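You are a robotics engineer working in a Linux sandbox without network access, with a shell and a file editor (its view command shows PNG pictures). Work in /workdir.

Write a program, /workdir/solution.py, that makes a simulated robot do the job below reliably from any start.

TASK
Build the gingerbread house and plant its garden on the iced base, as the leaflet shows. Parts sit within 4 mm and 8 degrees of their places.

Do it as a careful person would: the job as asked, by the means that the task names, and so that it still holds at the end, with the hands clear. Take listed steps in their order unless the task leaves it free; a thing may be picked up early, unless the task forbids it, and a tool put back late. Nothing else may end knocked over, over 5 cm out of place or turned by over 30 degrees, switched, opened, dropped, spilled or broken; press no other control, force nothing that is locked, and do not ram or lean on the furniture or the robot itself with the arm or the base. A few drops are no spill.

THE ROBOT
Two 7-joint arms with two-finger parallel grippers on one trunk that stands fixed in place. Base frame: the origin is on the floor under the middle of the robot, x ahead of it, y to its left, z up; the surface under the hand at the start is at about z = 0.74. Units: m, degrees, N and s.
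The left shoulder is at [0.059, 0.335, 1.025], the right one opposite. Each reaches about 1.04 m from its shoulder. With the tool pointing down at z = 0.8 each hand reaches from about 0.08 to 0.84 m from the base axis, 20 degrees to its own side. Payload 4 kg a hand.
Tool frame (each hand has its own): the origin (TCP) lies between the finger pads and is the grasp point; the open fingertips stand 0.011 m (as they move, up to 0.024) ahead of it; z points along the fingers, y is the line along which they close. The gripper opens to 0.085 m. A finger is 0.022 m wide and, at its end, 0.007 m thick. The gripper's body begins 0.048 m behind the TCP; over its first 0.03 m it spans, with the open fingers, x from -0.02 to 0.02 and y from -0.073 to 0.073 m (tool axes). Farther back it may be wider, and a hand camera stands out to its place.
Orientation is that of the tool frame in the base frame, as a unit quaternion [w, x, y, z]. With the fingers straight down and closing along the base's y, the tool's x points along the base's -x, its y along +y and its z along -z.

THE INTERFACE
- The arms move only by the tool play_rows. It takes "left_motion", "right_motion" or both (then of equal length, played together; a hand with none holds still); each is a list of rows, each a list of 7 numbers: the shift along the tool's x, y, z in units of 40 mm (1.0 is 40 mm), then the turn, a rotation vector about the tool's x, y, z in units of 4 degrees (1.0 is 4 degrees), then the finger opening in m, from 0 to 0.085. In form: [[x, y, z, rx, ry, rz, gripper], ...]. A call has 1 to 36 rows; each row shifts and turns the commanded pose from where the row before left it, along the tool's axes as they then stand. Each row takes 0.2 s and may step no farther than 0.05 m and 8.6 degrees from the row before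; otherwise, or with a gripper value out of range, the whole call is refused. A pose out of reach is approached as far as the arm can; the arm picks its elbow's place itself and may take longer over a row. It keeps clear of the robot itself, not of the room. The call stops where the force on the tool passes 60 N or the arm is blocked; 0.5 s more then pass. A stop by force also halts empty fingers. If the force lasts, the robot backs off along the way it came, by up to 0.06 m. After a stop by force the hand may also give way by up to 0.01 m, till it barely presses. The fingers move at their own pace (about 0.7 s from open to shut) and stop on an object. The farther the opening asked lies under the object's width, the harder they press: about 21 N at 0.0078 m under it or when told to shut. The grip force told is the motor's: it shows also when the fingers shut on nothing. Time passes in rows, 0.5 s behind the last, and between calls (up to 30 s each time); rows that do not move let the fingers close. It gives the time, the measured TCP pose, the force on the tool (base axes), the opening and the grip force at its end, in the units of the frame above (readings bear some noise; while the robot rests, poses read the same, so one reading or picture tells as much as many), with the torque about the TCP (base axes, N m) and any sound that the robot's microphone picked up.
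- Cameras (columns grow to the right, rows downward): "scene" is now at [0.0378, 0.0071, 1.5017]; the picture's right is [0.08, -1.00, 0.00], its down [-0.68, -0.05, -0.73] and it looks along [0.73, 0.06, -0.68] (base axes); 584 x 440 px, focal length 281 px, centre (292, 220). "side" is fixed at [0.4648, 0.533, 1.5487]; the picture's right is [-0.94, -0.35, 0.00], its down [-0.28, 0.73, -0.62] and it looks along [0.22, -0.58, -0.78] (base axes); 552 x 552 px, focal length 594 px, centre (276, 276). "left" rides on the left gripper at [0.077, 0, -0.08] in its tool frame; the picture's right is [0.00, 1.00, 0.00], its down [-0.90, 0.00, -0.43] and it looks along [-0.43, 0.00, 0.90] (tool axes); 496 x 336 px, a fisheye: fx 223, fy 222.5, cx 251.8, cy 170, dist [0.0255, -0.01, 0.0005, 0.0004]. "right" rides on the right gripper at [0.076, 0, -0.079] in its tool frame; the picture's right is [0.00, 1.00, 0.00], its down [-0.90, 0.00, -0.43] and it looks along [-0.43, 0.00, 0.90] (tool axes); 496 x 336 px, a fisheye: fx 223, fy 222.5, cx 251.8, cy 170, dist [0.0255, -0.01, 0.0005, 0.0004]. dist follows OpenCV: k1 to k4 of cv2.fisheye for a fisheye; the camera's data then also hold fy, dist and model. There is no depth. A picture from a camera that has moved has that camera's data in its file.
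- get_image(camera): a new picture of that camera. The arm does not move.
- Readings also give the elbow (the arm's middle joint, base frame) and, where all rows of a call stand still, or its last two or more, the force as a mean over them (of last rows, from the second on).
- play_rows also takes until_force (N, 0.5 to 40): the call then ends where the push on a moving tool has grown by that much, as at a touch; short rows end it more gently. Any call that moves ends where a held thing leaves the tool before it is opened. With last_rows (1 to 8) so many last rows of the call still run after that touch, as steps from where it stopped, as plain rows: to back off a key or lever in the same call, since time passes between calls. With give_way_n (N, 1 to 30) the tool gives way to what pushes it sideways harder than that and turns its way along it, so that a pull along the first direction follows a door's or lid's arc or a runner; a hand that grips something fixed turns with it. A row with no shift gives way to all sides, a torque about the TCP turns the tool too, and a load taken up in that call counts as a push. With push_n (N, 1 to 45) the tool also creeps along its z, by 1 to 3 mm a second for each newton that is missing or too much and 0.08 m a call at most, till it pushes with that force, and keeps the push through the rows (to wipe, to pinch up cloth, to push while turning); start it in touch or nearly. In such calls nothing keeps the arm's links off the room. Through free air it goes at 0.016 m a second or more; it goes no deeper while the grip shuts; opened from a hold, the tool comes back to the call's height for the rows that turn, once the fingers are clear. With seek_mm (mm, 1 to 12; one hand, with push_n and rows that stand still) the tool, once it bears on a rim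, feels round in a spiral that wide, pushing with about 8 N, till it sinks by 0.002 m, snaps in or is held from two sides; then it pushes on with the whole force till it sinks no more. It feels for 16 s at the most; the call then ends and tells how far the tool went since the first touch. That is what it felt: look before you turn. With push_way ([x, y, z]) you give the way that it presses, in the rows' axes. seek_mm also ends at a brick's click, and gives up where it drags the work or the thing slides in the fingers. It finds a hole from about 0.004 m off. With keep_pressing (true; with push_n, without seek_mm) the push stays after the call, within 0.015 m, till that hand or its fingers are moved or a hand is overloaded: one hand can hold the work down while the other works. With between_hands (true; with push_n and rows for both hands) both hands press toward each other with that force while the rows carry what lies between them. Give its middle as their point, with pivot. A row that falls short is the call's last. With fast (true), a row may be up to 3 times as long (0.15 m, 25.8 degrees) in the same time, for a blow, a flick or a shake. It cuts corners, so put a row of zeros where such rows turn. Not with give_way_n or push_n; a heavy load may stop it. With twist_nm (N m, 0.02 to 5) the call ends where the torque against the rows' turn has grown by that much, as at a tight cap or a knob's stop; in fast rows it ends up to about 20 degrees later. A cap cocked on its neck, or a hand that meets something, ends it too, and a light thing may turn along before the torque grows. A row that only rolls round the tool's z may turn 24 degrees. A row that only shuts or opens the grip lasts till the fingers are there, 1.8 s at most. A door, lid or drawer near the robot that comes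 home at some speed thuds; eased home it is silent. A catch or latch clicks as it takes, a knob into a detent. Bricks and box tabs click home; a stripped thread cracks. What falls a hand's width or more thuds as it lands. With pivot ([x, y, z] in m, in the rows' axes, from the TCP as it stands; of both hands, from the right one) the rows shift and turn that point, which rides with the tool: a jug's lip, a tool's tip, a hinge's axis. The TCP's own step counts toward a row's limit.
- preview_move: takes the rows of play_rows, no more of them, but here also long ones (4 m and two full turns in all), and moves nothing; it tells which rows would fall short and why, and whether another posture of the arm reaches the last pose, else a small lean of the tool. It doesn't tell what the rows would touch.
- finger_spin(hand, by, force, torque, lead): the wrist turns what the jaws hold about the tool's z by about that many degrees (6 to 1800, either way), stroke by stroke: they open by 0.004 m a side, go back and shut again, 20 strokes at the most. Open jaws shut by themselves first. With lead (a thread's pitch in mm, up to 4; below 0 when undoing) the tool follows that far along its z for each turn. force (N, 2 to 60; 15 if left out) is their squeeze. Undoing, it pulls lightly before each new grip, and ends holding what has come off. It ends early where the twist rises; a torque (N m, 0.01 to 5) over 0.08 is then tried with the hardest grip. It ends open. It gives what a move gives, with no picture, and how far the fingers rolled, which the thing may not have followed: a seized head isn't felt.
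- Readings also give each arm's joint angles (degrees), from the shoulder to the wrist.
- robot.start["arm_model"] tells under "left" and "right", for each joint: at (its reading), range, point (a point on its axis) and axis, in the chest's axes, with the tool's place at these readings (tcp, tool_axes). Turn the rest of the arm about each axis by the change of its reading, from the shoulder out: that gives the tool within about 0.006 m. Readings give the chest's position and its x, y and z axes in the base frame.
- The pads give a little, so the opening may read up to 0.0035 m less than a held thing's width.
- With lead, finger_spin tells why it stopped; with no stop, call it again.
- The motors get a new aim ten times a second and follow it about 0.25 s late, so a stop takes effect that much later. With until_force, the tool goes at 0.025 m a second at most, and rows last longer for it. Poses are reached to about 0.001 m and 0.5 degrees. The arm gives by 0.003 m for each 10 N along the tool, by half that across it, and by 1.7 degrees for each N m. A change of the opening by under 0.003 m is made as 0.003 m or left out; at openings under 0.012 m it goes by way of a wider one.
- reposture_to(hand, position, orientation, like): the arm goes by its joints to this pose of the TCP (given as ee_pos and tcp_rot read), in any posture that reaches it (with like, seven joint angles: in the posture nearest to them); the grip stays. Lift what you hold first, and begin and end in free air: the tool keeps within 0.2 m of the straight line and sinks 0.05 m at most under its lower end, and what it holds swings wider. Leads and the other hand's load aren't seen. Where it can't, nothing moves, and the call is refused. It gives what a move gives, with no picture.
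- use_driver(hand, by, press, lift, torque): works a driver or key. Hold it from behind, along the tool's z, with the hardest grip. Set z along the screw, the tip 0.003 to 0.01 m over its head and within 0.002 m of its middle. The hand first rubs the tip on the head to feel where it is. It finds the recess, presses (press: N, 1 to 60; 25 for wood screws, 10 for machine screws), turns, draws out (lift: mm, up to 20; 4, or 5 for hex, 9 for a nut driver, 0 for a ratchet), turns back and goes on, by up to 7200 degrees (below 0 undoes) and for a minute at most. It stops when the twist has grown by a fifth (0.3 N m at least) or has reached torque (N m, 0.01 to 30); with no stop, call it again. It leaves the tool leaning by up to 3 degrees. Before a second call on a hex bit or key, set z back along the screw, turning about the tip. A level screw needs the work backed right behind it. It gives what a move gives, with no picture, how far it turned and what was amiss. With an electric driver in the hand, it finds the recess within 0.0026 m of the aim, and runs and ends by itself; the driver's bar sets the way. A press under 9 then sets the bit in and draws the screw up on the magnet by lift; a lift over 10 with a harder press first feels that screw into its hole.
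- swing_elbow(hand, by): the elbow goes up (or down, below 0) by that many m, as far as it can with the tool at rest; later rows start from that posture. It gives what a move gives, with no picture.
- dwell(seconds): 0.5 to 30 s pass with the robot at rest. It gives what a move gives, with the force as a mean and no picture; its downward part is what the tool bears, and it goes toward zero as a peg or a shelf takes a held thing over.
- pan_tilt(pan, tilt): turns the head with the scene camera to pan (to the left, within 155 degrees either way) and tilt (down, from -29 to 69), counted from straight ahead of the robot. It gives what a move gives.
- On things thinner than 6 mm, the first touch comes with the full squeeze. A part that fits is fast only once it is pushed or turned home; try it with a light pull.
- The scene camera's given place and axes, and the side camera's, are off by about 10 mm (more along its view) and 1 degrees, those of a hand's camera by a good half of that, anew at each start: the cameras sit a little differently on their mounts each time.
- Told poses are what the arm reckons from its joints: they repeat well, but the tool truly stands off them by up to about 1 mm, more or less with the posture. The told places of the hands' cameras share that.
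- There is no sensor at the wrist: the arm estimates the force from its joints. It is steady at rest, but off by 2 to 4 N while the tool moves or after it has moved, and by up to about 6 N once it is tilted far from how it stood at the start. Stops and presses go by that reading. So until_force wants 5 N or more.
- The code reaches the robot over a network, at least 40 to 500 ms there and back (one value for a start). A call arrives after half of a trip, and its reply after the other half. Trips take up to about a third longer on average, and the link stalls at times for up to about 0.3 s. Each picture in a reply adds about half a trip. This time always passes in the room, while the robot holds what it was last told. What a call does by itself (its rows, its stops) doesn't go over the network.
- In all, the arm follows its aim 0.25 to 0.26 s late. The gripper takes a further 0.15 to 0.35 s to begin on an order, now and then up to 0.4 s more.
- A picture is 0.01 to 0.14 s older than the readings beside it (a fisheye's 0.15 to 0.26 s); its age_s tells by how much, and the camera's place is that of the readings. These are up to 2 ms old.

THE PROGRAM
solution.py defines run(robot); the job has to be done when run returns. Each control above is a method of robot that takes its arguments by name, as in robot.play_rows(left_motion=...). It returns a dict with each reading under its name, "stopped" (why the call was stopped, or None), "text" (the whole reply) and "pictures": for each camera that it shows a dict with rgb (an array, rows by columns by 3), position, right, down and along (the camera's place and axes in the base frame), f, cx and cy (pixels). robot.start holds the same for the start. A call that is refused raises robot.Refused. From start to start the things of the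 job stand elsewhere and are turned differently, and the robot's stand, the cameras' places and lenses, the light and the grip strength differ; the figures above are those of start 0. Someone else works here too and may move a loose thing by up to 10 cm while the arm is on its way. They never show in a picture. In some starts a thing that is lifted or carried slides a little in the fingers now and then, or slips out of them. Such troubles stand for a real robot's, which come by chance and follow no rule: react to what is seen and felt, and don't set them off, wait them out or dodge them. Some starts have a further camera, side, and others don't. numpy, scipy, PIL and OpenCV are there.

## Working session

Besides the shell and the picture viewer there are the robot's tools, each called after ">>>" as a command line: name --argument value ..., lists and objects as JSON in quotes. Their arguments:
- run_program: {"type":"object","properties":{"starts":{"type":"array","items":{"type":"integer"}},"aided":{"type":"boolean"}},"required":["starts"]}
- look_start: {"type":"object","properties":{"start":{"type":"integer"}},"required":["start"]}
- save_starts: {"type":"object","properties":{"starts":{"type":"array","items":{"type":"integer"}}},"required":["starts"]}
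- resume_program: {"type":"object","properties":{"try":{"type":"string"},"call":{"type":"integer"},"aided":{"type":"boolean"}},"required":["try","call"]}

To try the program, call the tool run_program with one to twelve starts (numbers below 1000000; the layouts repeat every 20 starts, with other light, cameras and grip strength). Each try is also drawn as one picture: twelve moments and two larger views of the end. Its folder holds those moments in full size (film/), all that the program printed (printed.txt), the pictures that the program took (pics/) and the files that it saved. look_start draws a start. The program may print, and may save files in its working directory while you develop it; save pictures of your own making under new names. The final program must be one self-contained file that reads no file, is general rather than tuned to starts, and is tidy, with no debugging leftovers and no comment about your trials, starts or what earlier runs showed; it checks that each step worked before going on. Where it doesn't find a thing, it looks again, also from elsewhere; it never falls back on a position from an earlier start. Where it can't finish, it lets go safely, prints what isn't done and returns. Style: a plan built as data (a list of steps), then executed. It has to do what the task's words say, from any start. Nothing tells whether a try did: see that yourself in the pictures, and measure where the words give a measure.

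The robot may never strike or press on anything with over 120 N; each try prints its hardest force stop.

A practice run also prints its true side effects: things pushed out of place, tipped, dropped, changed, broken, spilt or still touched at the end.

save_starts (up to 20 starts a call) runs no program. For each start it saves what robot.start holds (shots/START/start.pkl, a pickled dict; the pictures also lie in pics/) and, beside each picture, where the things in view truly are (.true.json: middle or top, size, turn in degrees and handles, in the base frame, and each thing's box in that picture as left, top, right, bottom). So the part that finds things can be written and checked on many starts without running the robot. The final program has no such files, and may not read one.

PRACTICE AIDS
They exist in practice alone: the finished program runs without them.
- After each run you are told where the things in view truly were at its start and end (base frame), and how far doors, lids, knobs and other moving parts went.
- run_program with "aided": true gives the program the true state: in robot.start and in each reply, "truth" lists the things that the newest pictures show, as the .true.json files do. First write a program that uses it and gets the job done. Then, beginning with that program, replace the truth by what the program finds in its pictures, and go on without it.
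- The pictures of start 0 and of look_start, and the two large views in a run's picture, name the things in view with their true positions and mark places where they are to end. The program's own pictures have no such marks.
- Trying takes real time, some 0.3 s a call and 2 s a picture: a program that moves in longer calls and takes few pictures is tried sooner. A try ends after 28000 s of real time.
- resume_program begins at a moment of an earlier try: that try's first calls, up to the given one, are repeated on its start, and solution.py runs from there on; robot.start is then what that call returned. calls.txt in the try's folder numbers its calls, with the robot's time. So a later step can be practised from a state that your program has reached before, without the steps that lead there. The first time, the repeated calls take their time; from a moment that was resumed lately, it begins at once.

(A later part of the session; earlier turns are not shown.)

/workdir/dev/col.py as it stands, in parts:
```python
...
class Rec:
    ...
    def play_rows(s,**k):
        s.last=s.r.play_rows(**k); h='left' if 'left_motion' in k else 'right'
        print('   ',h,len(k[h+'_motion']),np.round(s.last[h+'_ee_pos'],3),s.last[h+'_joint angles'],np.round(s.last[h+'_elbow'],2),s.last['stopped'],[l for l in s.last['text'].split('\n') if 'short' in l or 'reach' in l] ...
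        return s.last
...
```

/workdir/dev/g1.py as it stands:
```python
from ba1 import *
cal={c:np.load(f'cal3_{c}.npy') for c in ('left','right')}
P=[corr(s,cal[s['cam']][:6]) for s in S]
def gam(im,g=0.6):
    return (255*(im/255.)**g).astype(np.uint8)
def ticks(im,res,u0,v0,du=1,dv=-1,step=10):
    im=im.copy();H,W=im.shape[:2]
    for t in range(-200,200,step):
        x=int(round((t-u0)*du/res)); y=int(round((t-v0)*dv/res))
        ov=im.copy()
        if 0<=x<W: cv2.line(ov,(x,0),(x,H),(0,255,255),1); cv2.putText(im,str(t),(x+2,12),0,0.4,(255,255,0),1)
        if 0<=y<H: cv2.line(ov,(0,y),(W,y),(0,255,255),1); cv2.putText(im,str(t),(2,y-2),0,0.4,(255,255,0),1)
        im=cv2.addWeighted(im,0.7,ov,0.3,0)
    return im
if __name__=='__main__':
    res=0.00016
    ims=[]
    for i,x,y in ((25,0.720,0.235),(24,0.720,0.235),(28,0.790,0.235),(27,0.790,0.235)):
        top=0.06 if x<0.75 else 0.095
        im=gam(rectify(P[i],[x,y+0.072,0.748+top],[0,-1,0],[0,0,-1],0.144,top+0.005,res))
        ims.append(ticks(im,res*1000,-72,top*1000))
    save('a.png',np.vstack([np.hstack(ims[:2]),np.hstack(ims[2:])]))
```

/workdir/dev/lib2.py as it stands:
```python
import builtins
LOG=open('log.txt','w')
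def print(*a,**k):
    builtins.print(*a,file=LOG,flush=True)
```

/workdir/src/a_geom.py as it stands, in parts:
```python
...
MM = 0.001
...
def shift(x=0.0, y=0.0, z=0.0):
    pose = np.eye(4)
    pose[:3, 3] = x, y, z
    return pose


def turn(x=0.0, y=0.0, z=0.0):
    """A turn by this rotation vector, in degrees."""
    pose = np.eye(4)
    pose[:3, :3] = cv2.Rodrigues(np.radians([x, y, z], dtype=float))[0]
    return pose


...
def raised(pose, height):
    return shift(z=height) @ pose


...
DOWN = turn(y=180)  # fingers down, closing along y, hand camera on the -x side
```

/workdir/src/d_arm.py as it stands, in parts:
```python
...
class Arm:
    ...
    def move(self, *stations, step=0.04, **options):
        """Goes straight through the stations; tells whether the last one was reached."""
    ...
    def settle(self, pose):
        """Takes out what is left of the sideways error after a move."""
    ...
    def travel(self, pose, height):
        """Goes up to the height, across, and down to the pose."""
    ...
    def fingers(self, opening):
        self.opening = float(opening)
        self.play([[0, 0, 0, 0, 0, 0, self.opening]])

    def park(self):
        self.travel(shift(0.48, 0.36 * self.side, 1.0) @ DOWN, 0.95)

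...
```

>>> resume_program --try "018_start15" --call 355 --aided true

```text
start 15: the program ran to its end; ended at 485 s after 5 calls; force stops 0; side effects: house lollipop3 broken; house lollipop3 is still touched; picture: runs/019_start15/film.png
truly, at the start (base frame, m): gingerbread wall middle [0.723, 0.235, 0.773], turned -90.0 degrees; gingerbread gable middle [0.793, 0.235, 0.792], turned -90.0 degrees; gingerbread roof middle [0.648, 0.235, 0.759], turned 0.0 degrees; gingerbread wall middle [0.723, -0.255, 0.773], turned -90.0 degrees; gingerbread gable middle [0.793, -0.255, 0.792], turned -90.0 degrees; gingerbread roof middle [0.648, -0.255, 0.759], turned 0.0 degrees; peppermint stick middle [0.799, -0.01, 0.764], turned 0.0 degrees; sugar tree middle [0.568, 0.155, 0.78], turned -90.0 degrees; sugar tree middle [0.568, 0.251, 0.78], turned -90.0 degrees; sugar tree middle [0.568, -0.25, 0.78], turned -90.0 degrees; orange lollipop middle [0.568, 0.203, 0.78], turned -90.0 degrees; orange lollipop middle [0.568, -0.31, 0.78], turned -90.0 degrees; red toadstool middle [0.568, 0.299, 0.771], turned -90.0 degrees; red toadstool middle [0.568, -0.19, 0.771], turned -90.0 degrees; iced base middle [0.653, -0.01, 0.759], turned -90.0 degrees; green work board middle [0.683, -0.01, 0.752], turned -90.0 degrees
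truly, at the end (base frame, m): gingerbread wall middle [0.652, 0.03, 0.789], turned 180.0 degrees; gingerbread gable middle [0.612, -0.01, 0.808], turned -90.0 degrees; gingerbread roof middle [0.652, 0.025, 0.842], turned 90.0 degrees; gingerbread wall middle [0.653, -0.05, 0.789], turned 0.0 degrees; gingerbread gable middle [0.693, -0.011, 0.808], turned -90.0 degrees; gingerbread roof middle [0.654, -0.045, 0.842], turned -90.0 degrees; peppermint stick middle [0.654, -0.01, 0.859], turned -90.0 degrees; sugar tree middle [0.654, -0.108, 0.78], turned -90.0 degrees; sugar tree middle [0.713, 0.086, 0.78], turned -90.0 degrees; sugar tree middle [0.713, -0.107, 0.78], turned -90.0 degrees; orange lollipop middle [0.567, 0.202, 0.781], turned -90.0 degrees; orange lollipop middle [0.575, -0.04, 0.78], turned 7.0 degrees; red toadstool middle [0.568, 0.299, 0.771], turned -90.0 degrees; red toadstool middle [0.568, -0.19, 0.771], turned -90.0 degrees; iced base middle [0.653, -0.01, 0.759], turned -90.0 degrees; green work board middle [0.683, -0.01, 0.752], turned -90.0 degrees
```

```bash
cd /workdir; grep -v -e '^right' -e joint -e elbow -e chest -e head runs/019_start15/log.txt | cut -c1-260; cat dev/g2.py | head -40
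```

```text
[0.5685 0.2002 0.8115] 0.036 0.0
time: 481.5
left_ee_pos: [0.568, 0.2003, 0.8121]
left_tcp_rot: [0.092, -0.701, 0.701, 0.094]
left_ft_force: [0.4, -0.5, 0.1]
left_mean force: [0.36, -0.53, 0.16]
left_wrist_torque: [0.19, -0.09, -0.09]
left_grip_width: 0.0171
left_grip_force: 0.1
0.0171 0.1 stopped in row 1 (left hand): the held thing left the tool; the commanded pose is now the measured one
0.0171 0.0 None
0.0171 0.1 None
time: 484.5
left_ee_pos: [0.5675, 0.1987, 0.8158]
left_tcp_rot: [0.092, -0.701, 0.701, 0.093]
left_ft_force: [0.4, -0.1, -1.1]
left_wrist_torque: [0.28, -0.02, -0.15]
left_grip_width: 0.0171
left_grip_force: 0.2
from g1 import *
res=0.00016
ims=[]
# garden pieces on plane x=0.568
for i,y in ((30,0.275),(31,0.18)):
    im=gam(rectify(P[i],[0.568,y+0.05,0.818],[0,-1,0],[0,0,-1],0.1,0.075,res)); ims.append(ticks(im,res*1000,-50,70))
im=gam(rectify(P[25],[0.648,0.235+0.03,0.788],[0,-1,0],[0,0,-1],0.06,0.075,res)); ims.append(ticks(im,res*1000,-30,40))
row=[]
for i,z in ((17,0.767),(2,0.767)):
    im=gam(rectify(P[i],[0.653+0.07,-0.01+0.06,z],[-1,0,0],[0,-1,0],0.14,0.12,res/1.1*1.25)); row.append(ticks(im,res/1.1*1250,70,60,-1,-1))
save('a.png',grid([np.hstack(ims),np.hstack(row)],1))
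```

```bash
cd /workdir; cat > dev/r1.py <<'E'
def run(robot):
    a=Arm(robot,'left'); a.opening=0.036
    for ask in (19.8,19.4,19.0,18.6,18.2,17.9,17.6,17.3,17.0,16.5,16,15,14):
        out=[]
        for pre in (24,25.3,26.6,30,36):
            a.fingers(pre*MM); w0=a.width; a.fingers(ask*MM); out.append((round(w0*1000,1),round(a.width*1000,1),a.squeeze))
        print(ask,out)
E
cat dev/lib2.py src/a_geom.py src/d_arm.py dev/r1.py > solution.py
```

```text
(no output)
```

>>> resume_program --try "018_start15" --call 355

```text
start 15: the program ran to its end; ended at 637 s after 130 calls; force stops 0; side effects: house lollipop3 is still touched; picture: runs/020_start15/film.png
truly, at the start (base frame, m): gingerbread wall middle [0.723, 0.235, 0.773], turned -90.0 degrees; gingerbread gable middle [0.793, 0.235, 0.792], turned -90.0 degrees; gingerbread roof middle [0.648, 0.235, 0.759], turned 0.0 degrees; gingerbread wall middle [0.723, -0.255, 0.773], turned -90.0 degrees; gingerbread gable middle [0.793, -0.255, 0.792], turned -90.0 degrees; gingerbread roof middle [0.648, -0.255, 0.759], turned 0.0 degrees; peppermint stick middle [0.799, -0.01, 0.764], turned 0.0 degrees; sugar tree middle [0.568, 0.155, 0.78], turned -90.0 degrees; sugar tree middle [0.568, 0.251, 0.78], turned -90.0 degrees; sugar tree middle [0.568, -0.25, 0.78], turned -90.0 degrees; orange lollipop middle [0.568, 0.203, 0.78], turned -90.0 degrees; orange lollipop middle [0.568, -0.31, 0.78], turned -90.0 degrees; red toadstool middle [0.568, 0.299, 0.771], turned -90.0 degrees; red toadstool middle [0.568, -0.19, 0.771], turned -90.0 degrees; iced base middle [0.653, -0.01, 0.759], turned -90.0 degrees; green work board middle [0.683, -0.01, 0.752], turned -90.0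 degrees
truly, at the end (base frame, m): gingerbread wall middle [0.653, 0.03, 0.789], turned 180.0 degrees; gingerbread gable middle [0.612, -0.01, 0.808], turned -90.0 degrees; gingerbread roof middle [0.652, 0.025, 0.842], turned 90.0 degrees; gingerbread wall middle [0.653, -0.05, 0.789], turned 0.0 degrees; gingerbread gable middle [0.693, -0.01, 0.808], turned -90.0 degrees; gingerbread roof middle [0.654, -0.045, 0.842], turned -90.0 degrees; peppermint stick middle [0.654, -0.01, 0.859], turned -90.0 degrees; sugar tree middle [0.654, -0.108, 0.78], turned -90.0 degrees; sugar tree middle [0.713, 0.086, 0.78], turned -90.0 degrees; sugar tree middle [0.713, -0.107, 0.78], turned -90.0 degrees; orange lollipop middle [0.567, 0.203, 0.781], turned -82.0 degrees; orange lollipop middle [0.575, -0.04, 0.78], turned 7.0 degrees; red toadstool middle [0.568, 0.299, 0.771], turned -90.0 degrees; red toadstool middle [0.568, -0.19, 0.771], turned -90.0 degrees; iced base middle [0.653, -0.01, 0.759], turned -90.0 degrees; green work board middle [0.683, -0.01, 0.752], turned -90.0 degrees
```

```bash
cd /workdir; cat runs/020_start15/log.txt
```

```text
19.8 [(24.1, 20.3, 0.8), (25.2, 19.9, 0.1), (25.9, 19.9, 0.0), (30.1, 19.9, 0.0), (36.0, 19.9, 0.1)]
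19.4 [(24.1, 19.9, 2.3), (25.5, 19.9, 0.4), (26.9, 19.9, 0.0), (30.1, 19.9, 1.8), (36.4, 19.9, 1.7)]
19.0 [(23.4, 19.9, 2.4), (25.2, 19.9, 1.0), (26.9, 19.9, 2.3), (30.4, 19.9, 1.6), (35.7, 19.9, 2.4)]
18.6 [(24.5, 19.6, 3.4), (25.2, 19.6, 4.2), (27.3, 18.9, 28.0), (30.4, 18.5, 0.0), (36.4, 18.5, 0.0)]
18.2 [(23.4, 18.5, 0.0), (25.5, 18.5, 0.0), (26.2, 18.5, 0.1), (29.7, 18.5, 0.1), (36.4, 18.5, 0.0)]
17.9 [(23.4, 17.5, 0.8), (25.5, 17.5, 0.1), (26.9, 17.5, 0.1), (29.7, 17.5, 0.1), (35.7, 17.5, 0.0)]
17.6 [(23.4, 17.5, 0.0), (25.5, 17.5, 0.0), (26.9, 17.5, 0.1), (29.7, 17.5, 0.0), (35.7, 17.5, 0.0)]
17.3 [(23.4, 17.5, 0.0), (25.5, 17.5, 0.1), (26.9, 17.5, 0.1), (29.7, 17.5, 0.0), (35.7, 17.5, 0.2)]
17.0 [(23.4, 17.5, 1.3), (25.2, 17.5, 0.8), (26.2, 17.5, 0.7), (29.7, 17.5, 2.1), (36.0, 17.5, 0.9)]
16.5 [(24.5, 17.1, 3.0), (25.2, 17.1, 3.4), (26.9, 17.5, 1.6), (30.4, 17.1, 2.7), (36.0, 17.1, 3.6)]
16 [(24.1, 17.1, 4.1), (24.8, 17.1, 4.4), (26.9, 17.1, 4.4), (30.1, 17.1, 4.3), (36.0, 17.1, 4.6)]
15 [(24.1, 17.1, 7.5), (25.5, 17.1, 8.3), (26.2, 16.8, 10.4), (30.1, 16.8, 9.4), (36.4, 16.8, 9.3)]
14 [(24.5, 16.8, 12.7), (24.8, 16.8, 11.9), (27.3, 16.8, 12.0), (30.1, 16.8, 12.4), (36.0, 16.8, 11.4)]
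```

```bash
cd /workdir; cat > dev/r1.py <<'E'
def run(robot):
    a=Arm(robot,'left'); a.opening=0.045
    a.move(raised(a.aim,0.06)); g=shift(0.568,0.15,0.777)@turn(z=90)@DOWN
    a.travel(g,0.87); a.settle(g)
    a.fingers(0.01); print('W',a.width,a.squeeze); 
    rng=np.random.default_rng(0)
    a.fingers(0.04)
    W=None
    for ask in np.arange(34,10,-1.0):
        a.fingers(0.04); a.fingers(ask*MM)
        if a.squeeze>3: W=a.width*1000; break
    print('W',W)
    for i in range(700):
        pre=W+rng.uniform(3.5,18); u=rng.uniform(0.2,4.2)
        a.fingers(pre*MM); w0=a.width; t0=time[0]
        r=robot.play_rows(left_motion=[[0,0,0,0,0,0,(W-u)*MM]])
        print('G',round(u,2),round(pre,2),w0*1000,r['left_grip_width']*1000,r['left_grip_force'],round(r['time']-time[0],1))
time=[0]
_r=Arm.read
def rd(s,r): time[0]=r['time']; _r(s,r)
Arm.read=rd
E
cat dev/lib2.py src/a_geom.py src/d_arm.py dev/r1.py > solution.py
```

```text
(no output)
```

>>> resume_program --try "018_start15" --call 355

```text
start 15: the program ran to its end; ended at 2297 s after 1426 calls; force stops 0; side effects: house board is still touched; picture: runs/021_start15/film.png
truly, at the start (base frame, m): gingerbread wall middle [0.723, 0.235, 0.773], turned -90.0 degrees; gingerbread gable middle [0.793, 0.235, 0.792], turned -90.0 degrees; gingerbread roof middle [0.648, 0.235, 0.759], turned 0.0 degrees; gingerbread wall middle [0.723, -0.255, 0.773], turned -90.0 degrees; gingerbread gable middle [0.793, -0.255, 0.792], turned -90.0 degrees; gingerbread roof middle [0.648, -0.255, 0.759], turned 0.0 degrees; peppermint stick middle [0.799, -0.01, 0.764], turned 0.0 degrees; sugar tree middle [0.568, 0.155, 0.78], turned -90.0 degrees; sugar tree middle [0.568, 0.251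, 0.78], turned -90.0 degrees; sugar tree middle [0.568, -0.25, 0.78], turned -90.0 degrees; orange lollipop middle [0.568, 0.203, 0.78], turned -90.0 degrees; orange lollipop middle [0.568, -0.31, 0.78], turned -90.0 degrees; red toadstool middle [0.568, 0.299, 0.771], turned -90.0 degrees; red toadstool middle [0.568, -0.19, 0.771], turned -90.0 degrees; iced base middle [0.653, -0.01, 0.759], turned -90.0 degrees; green work board middle [0.683, -0.01, 0.752], turned -90.0 degrees
truly, at the end (base frame, m): gingerbread wall middle [0.652, 0.03, 0.789], turned -180.0 degrees; gingerbread gable middle [0.612, -0.01, 0.808], turned -90.0 degrees; gingerbread roof middle [0.652, 0.025, 0.842], turned 90.0 degrees; gingerbread wall middle [0.652, -0.05, 0.789], turned 0.0 degrees; gingerbread gable middle [0.693, -0.01, 0.808], turned -90.0 degrees; gingerbread roof middle [0.654, -0.045, 0.842], turned -90.0 degrees; peppermint stick middle [0.654, -0.01, 0.858], turned -90.0 degrees; sugar tree middle [0.653, -0.107, 0.78], turned -90.0 degrees; sugar tree middle [0.712, 0.086, 0.78], turned -90.0 degrees; sugar tree middle [0.712, -0.107, 0.78], turned -90.0 degrees; orange lollipop middle [0.568, 0.203, 0.78], turned -90.0 degrees; orange lollipop middle [0.575, -0.04, 0.78], turned 7.0 degrees; red toadstool middle [0.568, 0.299, 0.771], turned -90.0 degrees; red toadstool middle [0.568, -0.19, 0.771], turned -90.0 degrees; iced base middle [0.653, -0.01, 0.759], turned -90.0 degrees; green work board middle [0.683, -0.01, 0.752], turned -90.0 degrees
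```

```bash
cd /workdir; grep W runs/021_start15/log.txt; python3 - <<'E'
import numpy as np
D=np.array([[float(x) for x in l.split()[1:]] for l in open('runs/021_start15/log.txt') if l[0]=='G'])
print(len(D))
for u in np.arange(0.2,4.2,0.25):
    d=D[(D[:,0]>=u)&(D[:,0]<u+.25)]; print(round(u,2),len(d),np.percentile(d[:,4],[0,10,50,90,100]).round(1),(d[:,4]>19).sum())
print(D[D[:,4]>19].round(2).tolist())
print(np.unique(D[:,5],return_counts=True))
E
```

```text
W 0.0259 43.8
W 25.9
700
0.2 47 [0.  0.  0.2 0.8 1.3] 0
0.45 37 [0.  0.2 3.6 4.6 5. ] 0
0.7 47 [2.9 3.9 4.5 4.9 5.1] 0
0.95 43 [ 3.6  4.3 17.2 18.  18.7] 0
1.2 36 [17.2 17.4 18.  18.4 18.7] 0
1.45 51 [17.  17.6 18.1 18.7 19. ] 0
1.7 56 [17.7 17.8 18.2 18.6 18.9] 0
1.95 40 [17.5 17.7 18.1 18.6 19.1] 2
2.2 34 [17.4 17.8 18.2 18.6 18.8] 0
2.45 53 [17.  17.2 17.8 18.5 18.8] 0
2.7 34 [17.1 17.3 17.7 18.1 18.7] 0
2.95 40 [16.8 17.3 17.6 21.4 22.4] 5
3.2 50 [21.4 21.8 22.2 22.7 23. ] 50
3.45 57 [21.6 21.9 22.3 22.8 23.4] 57
3.7 38 [21.1 21.9 25.8 26.5 27.4] 38
3.95 37 [25.8 26.1 26.3 26.8 27.3] 37
[[3.85, 41.19, 41.3, 25.9, 26.7, 1.2], [3.94, 37.28, 38.1, 25.9, 26.0, 1.4], [4.12, 43.86, 44.1, 25.9, 26.8, 1.8], [3.76, 36.44, 36.7, 25.9, 26.3, 1.7], [3.76, 35.08, 36.0, 25.9, 22.1, 1.4], [3.53, 30.62, 30.8, 25.9, 21.6, 1.2], [3.39, 35.93, 36.0, 25.9, 22.4, 1.3], [3.97, 32.29, 31.8, 25.9, 26.4, 1.2], [3.91, 38.52, 38.8, 25.9, 26.1, 1.6], [4.02, 35.79, 36.0, 25.9, 26.2, 1.2], [4.18, 38.39, 38.8, 25.9, 26.4, 1.7], [3.34, 37.08, 36.7, 25.9, 22.5, 1.2], [3.93, 39.71, 39.9, 25.9, 26.4, 1.4], [4.07, 42.85, 42.7, 25.9, 26.7, 1.2], [3.65, 29.61, 30.1, 25.9, 22.1, 1.2], [4.03, 43.63, 44.1, 25.9, 26.7, 1.4], [4.09, 31.56, 31.8, 25.9, 25.8, 1.2], [3.49, 42.3, 42.7, 25.9, 23.4, 1.2], [3.89, 41.03, 40.9, 25.9, 26.2, 1.2], [3.92, 35.82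, 36.0, 25.9, 25.8, 1.2], [3.84, 35.29, 34.7, 25.9, 22.1, 1.2], [3.49, 30.02, 30.1, 25.9, 22.2, 1.0], [3.52, 35.42, 36.0, 25.9, 22.1, 1.4], [4.11, 36.49, 36.7, 25.9, 26.9, 1.2], [3.65, 33.31, 33.9, 25.9, 22.6, 1.2], [4.18, 34.39, 34.7, 25.9, 26.2, 1.2], [3.45, 42.16, 42.0, 25.9, 22.0, 1.6], [4.03, 39.08, 38.8, 25.9, 26.3, 1.7], [3.19, 42.82, 42.7, 25.9, 21.4, 1.4], [3.84, 35.14, 34.7, 25.9, 21.7, 1.2], [3.29, 29.49, 30.1, 25.9, 22.2, 1.3], [3.18, 36.65, 36.7, 25.9, 21.8, 1.2], [3.26, 42.63, 42.7, 25.9, 22.5, 1.2], [3.36, 36.76, 36.7, 25.9, 22.5, 1.2], [3.43, 32.26, 31.8, 25.9, 22.3, 1.2], [4.15, 36.49, 36.7, 25.9, 26.2, 1.2], [4.05, 32.05, 31.8, 25.9, 26.5, 1.2], [3.85, 38.9, 38.8, 25.9, 26.4, 1.2], [3.54, 30.35, 30.8, 25.9, 22.1, 1.4], [3.32, 43.81, 44.1, 25.9, 22.1, 1.4], [3.36, 39.67, 39.9, 25.9, 22.5, 1.4], [3.61, 40.19, 39.9, 25.9, 22.2, 2.0], [4.13, 41.31, 42.0, 25.9, 26.8, 1.8], [4.1, 43.61, 44.1, 25.9, 26.2, 1.2], [3.21, 36.7, 36.7, 25.9, 22.1, 1.2], [3.27, 33.66, 33.9, 25.9, 21.9, 1.0], [3.94, 31.18, 30.8, 25.9, 26.0, 1.0], [3.5, 39.32, 39.9, 25.9, 22.6, 1.2], [3.5, 37.65, 38.1, 25.9, 22.5, 1.4], [3.45, 37.12, 36.7, 25.9, 22.8, 1.2], [3.65, 32.16, 31.8, 25.9, 22.1, 1.1], [3.73, 31.77, 31.8, 25.9, 21.9, 1.2], [4.17, 35.12, 36.0, 25.9, 26.3, 1.4], [3.8, 39.78, 39.9, 25.9, 22.0, 1.2], [3.2, 32.77, 32.9, 25.9, 22.0, 1.3], [3.49, 41.75, 42.0, 25.9, 23.0, 1.2], [3.23, 41.54, 42.0, 25.9, 21.8, 1.9], [3.85, 39.42, 39.9, 25.9, 26.5, 1.2], [3.95, 32.33, 31.8, 25.9, 26.3, 1.0], [4.16, 34.08, 33.9, 25.9, 26.4, 1.2], [3.52, 33.24, 32.9, 25.9, 21.8, 1.2], [3.55, 43.66, 44.1, 25.9, 22.5, 1.4], [3.75, 40.68, 40.9, 25.9, 22.7, 1.2], [3.24, 39.14, 38.8, 25.9, 22.1, 1.3], [3.56, 37.1, 36.7, 25.9, 22.0, 1.2], [3.58, 39.72, 39.9, 25.9, 22.3, 2.0], [3.71, 31.79, 31.8, 25.9, 22.5, 1.4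], [3.46, 36.74, 36.7, 25.9, 22.6, 1.4], [3.29, 30.38, 30.1, 25.9, 22.0, 1.2], [4.14, 37.6, 38.1, 25.9, 27.3, 2.0], [3.57, 35.61, 36.0, 25.9, 22.7, 1.4], [3.7, 30.58, 30.8, 25.9, 22.1, 1.2], [4.09, 32.05, 31.8, 25.9, 26.5, 1.2], [4.04, 42.42, 42.7, 25.9, 26.5, 2.0], [3.94, 33.0, 32.9, 25.9, 26.5, 1.2], [3.29, 35.78, 36.0, 25.9, 22.4, 1.2], [3.25, 35.69, 36.0, 25.9, 22.1, 1.2], [3.3, 43.89, 44.1, 25.9, 22.7, 1.2], [3.32, 32.22, 31.8, 25.9, 22.4, 1.2], [3.8, 37.64, 38.1, 25.9, 21.3, 1.4], [3.78, 38.51, 38.8, 25.9, 22.4, 1.2], [3.38, 40.07, 39.9, 25.9, 22.2, 1.2], [3.2, 31.49, 31.8, 25.9, 21.9, 1.2], [3.21, 42.67, 42.7, 25.9, 22.1, 1.9], [3.95, 33.37, 33.9, 25.9, 26.8, 1.2], [3.23, 32.63, 32.9, 25.9, 22.1, 1.2], [3.76, 41.75, 42.0, 25.9, 22.0, 1.7], [3.38, 37.76, 38.1, 25.9, 22.8, 1.3], [3.64, 40.09, 39.9, 25.9, 22.0, 1.1], [3.61, 35.98, 36.0, 25.9, 21.9, 1.2], [3.97, 42.63, 42.7, 25.9, 26.1, 1.7], [3.25, 31.92, 31.8, 25.9, 22.3, 1.2], [2.06, 40.86, 40.9, 25.9, 19.1, 1.4], [3.33, 32.05, 31.8, 25.9, 22.3, 1.2], [4.15, 29.9, 30.1, 25.9, 26.5, 1.2], [3.29, 32.99, 32.9, 25.9, 21.6, 1.2], [3.58, 40.38, 40.9, 25.9, 22.5, 1.7], [3.19, 31.38, 31.8, 25.9, 22.0, 1.1], [3.58, 40.05, 39.9, 25.9, 22.6, 1.3], [3.88, 43.78, 44.1, 25.9, 26.1, 1.6], [3.46, 33.6, 33.9, 25.9, 22.6, 1.3], [3.85, 30.7, 30.8, 25.9, 25.9, 1.1], [4.18, 35.77, 36.0, 25.9, 26.0, 1.2], [3.68, 35.28, 36.0, 25.9, 22.0, 1.0], [3.73, 35.76, 36.0, 25.9, 22.4, 1.2], [3.49, 33.06, 32.9, 25.9, 22.7, 1.2], [3.78, 41.29, 42.0, 25.9, 21.8, 1.4], [3.29, 32.01, 31.8, 25.9, 22.2, 1.2], [3.27, 32.17, 31.8, 25.9, 21.5, 1.0], [3.44, 30.06, 30.1, 25.9, 21.8, 1.2], [3.21, 42.56, 42.7, 25.9, 21.4, 1.4], [3.58, 36.59, 36.7, 25.9, 22.4, 1.0], [3.73, 42.25, 42.0, 25.9, 21.9, 1.7], [3.41, 35.95, 36.0, 25.9, 22.6, 1.2], [3.26, 41.49, 42.0, 25.9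, 22.1, 1.3], [3.64, 42.37, 42.7, 25.9, 22.3, 1.7], [3.57, 39.29, 38.8, 25.9, 22.9, 1.4], [3.76, 36.9, 36.7, 25.9, 21.1, 1.2], [3.57, 34.72, 34.7, 25.9, 22.1, 1.2], [3.61, 37.05, 36.7, 25.9, 22.4, 1.4], [3.28, 37.85, 38.1, 25.9, 22.9, 1.2], [3.25, 40.48, 40.9, 25.9, 22.7, 1.2], [3.56, 41.06, 40.9, 25.9, 22.3, 1.4], [3.46, 35.02, 34.7, 25.9, 22.1, 1.3], [3.27, 39.27, 38.8, 25.9, 21.8, 1.2], [3.49, 31.9, 31.8, 25.9, 22.7, 2.1], [3.96, 39.28, 39.9, 25.9, 26.2, 1.2], [3.29, 37.48, 38.1, 25.9, 23.0, 1.2], [3.94, 38.9, 38.8, 25.9, 27.4, 1.2], [3.51, 42.61, 42.7, 25.9, 23.4, 1.4], [3.36, 33.62, 33.9, 25.9, 22.4, 1.2], [3.4, 39.31, 38.8, 25.9, 21.9, 1.2], [3.63, 37.56, 38.1, 25.9, 22.2, 1.2], [3.51, 29.59, 30.1, 25.9, 21.8, 1.0], [3.6, 38.13, 38.1, 25.9, 22.1, 1.2], [3.87, 30.48, 30.8, 25.9, 26.4, 1.2], [3.57, 30.42, 30.8, 25.9, 22.3, 1.2], [3.5, 32.93, 32.9, 25.9, 22.7, 1.0], [3.58, 35.68, 36.0, 25.9, 22.8, 1.4], [3.97, 33.25, 32.9, 25.9, 26.2, 1.2], [3.28, 31.02, 30.8, 25.9, 22.8, 1.2], [3.92, 42.92, 42.7, 25.9, 27.0, 1.7], [2.03, 41.84, 42.0, 25.9, 19.1, 1.4], [3.61, 31.23, 30.8, 25.9, 21.7, 1.2], [3.59, 32.52, 32.9, 25.9, 22.4, 1.4], [3.64, 34.71, 34.7, 25.9, 21.9, 1.2], [3.5, 34.34, 34.7, 25.9, 22.8, 1.1], [3.99, 35.99, 36.0, 25.9, 26.3, 1.3], [3.23, 33.93, 33.9, 25.9, 22.3, 1.2], [3.27, 33.54, 33.9, 25.9, 22.2, 1.2], [3.68, 33.16, 32.9, 25.9, 21.9, 1.0], [3.18, 41.95, 42.0, 25.9, 22.4, 1.2], [3.53, 34.59, 34.7, 25.9, 22.3, 1.4], [3.22, 35.02, 34.7, 25.9, 21.9, 1.2], [3.47, 31.13, 30.8, 25.9, 22.1, 1.2], [4.04, 42.05, 42.0, 25.9, 26.8, 1.4], [3.23, 43.63, 44.1, 25.9, 22.4, 1.7], [3.34, 29.54, 30.1, 25.9, 22.3, 1.2], [3.56, 38.63, 38.8, 25.9, 22.2, 1.3], [4.07, 32.4, 32.9, 25.9, 26.2, 1.2], [3.5, 34.36, 34.7, 25.9, 22.0, 1.2], [3.36, 35.96, 36.0, 25.9, 21.9, 1.2], [3.81, 42.75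, 42.7, 25.9, 26.0, 1.7], [3.94, 38.34, 38.8, 25.9, 26.3, 1.4], [3.71, 37.32, 38.1, 25.9, 22.4, 1.2], [3.54, 35.75, 36.0, 25.9, 22.4, 1.3], [3.33, 43.55, 44.1, 25.9, 23.0, 1.4], [4.13, 29.99, 30.1, 25.9, 26.2, 1.2], [4.05, 41.62, 42.0, 25.9, 25.8, 1.2], [3.33, 36.54, 36.7, 25.9, 22.7, 1.2], [3.51, 39.53, 39.9, 25.9, 22.6, 1.4], [3.91, 32.39, 32.9, 25.9, 26.6, 1.2], [4.19, 30.9, 30.8, 25.9, 26.2, 1.4], [4.1, 32.88, 32.9, 25.9, 26.6, 1.2], [3.3, 37.71, 38.1, 25.9, 21.5, 1.4], [3.64, 41.77, 42.0, 25.9, 22.1, 1.8], [3.45, 37.83, 38.1, 25.9, 22.1, 1.3], [3.73, 34.81, 34.7, 25.9, 22.7, 1.3], [4.16, 29.88, 30.1, 25.9, 26.1, 1.0], [3.32, 36.06, 36.0, 25.9, 22.3, 1.2], [3.4, 36.59, 36.7, 25.9, 22.3, 1.2], [3.69, 43.45, 44.1, 25.9, 21.7, 1.9], [3.17, 29.91, 30.1, 25.9, 21.8, 1.2], [4.06, 40.86, 40.9, 25.9, 26.5, 1.2], [3.45, 29.92, 30.1, 25.9, 22.9, 1.2], [3.91, 39.82, 39.9, 25.9, 26.5, 1.2], [4.08, 41.69, 42.0, 25.9, 26.4, 1.8], [4.19, 40.58, 40.9, 25.9, 26.1, 1.4], [3.78, 42.5, 42.7, 25.9, 22.3, 1.2]]
(array([0.9, 1. , 1.1, 1.2, 1.3, 1.4, 1.5, 1.6, 1.7, 1.8, 1.9, 2. , 2.1,
       2.2]), array([  1,  62,  11, 313,  31, 197,  10,  21,  19,  13,  12,   7,   2,
         1]))
```

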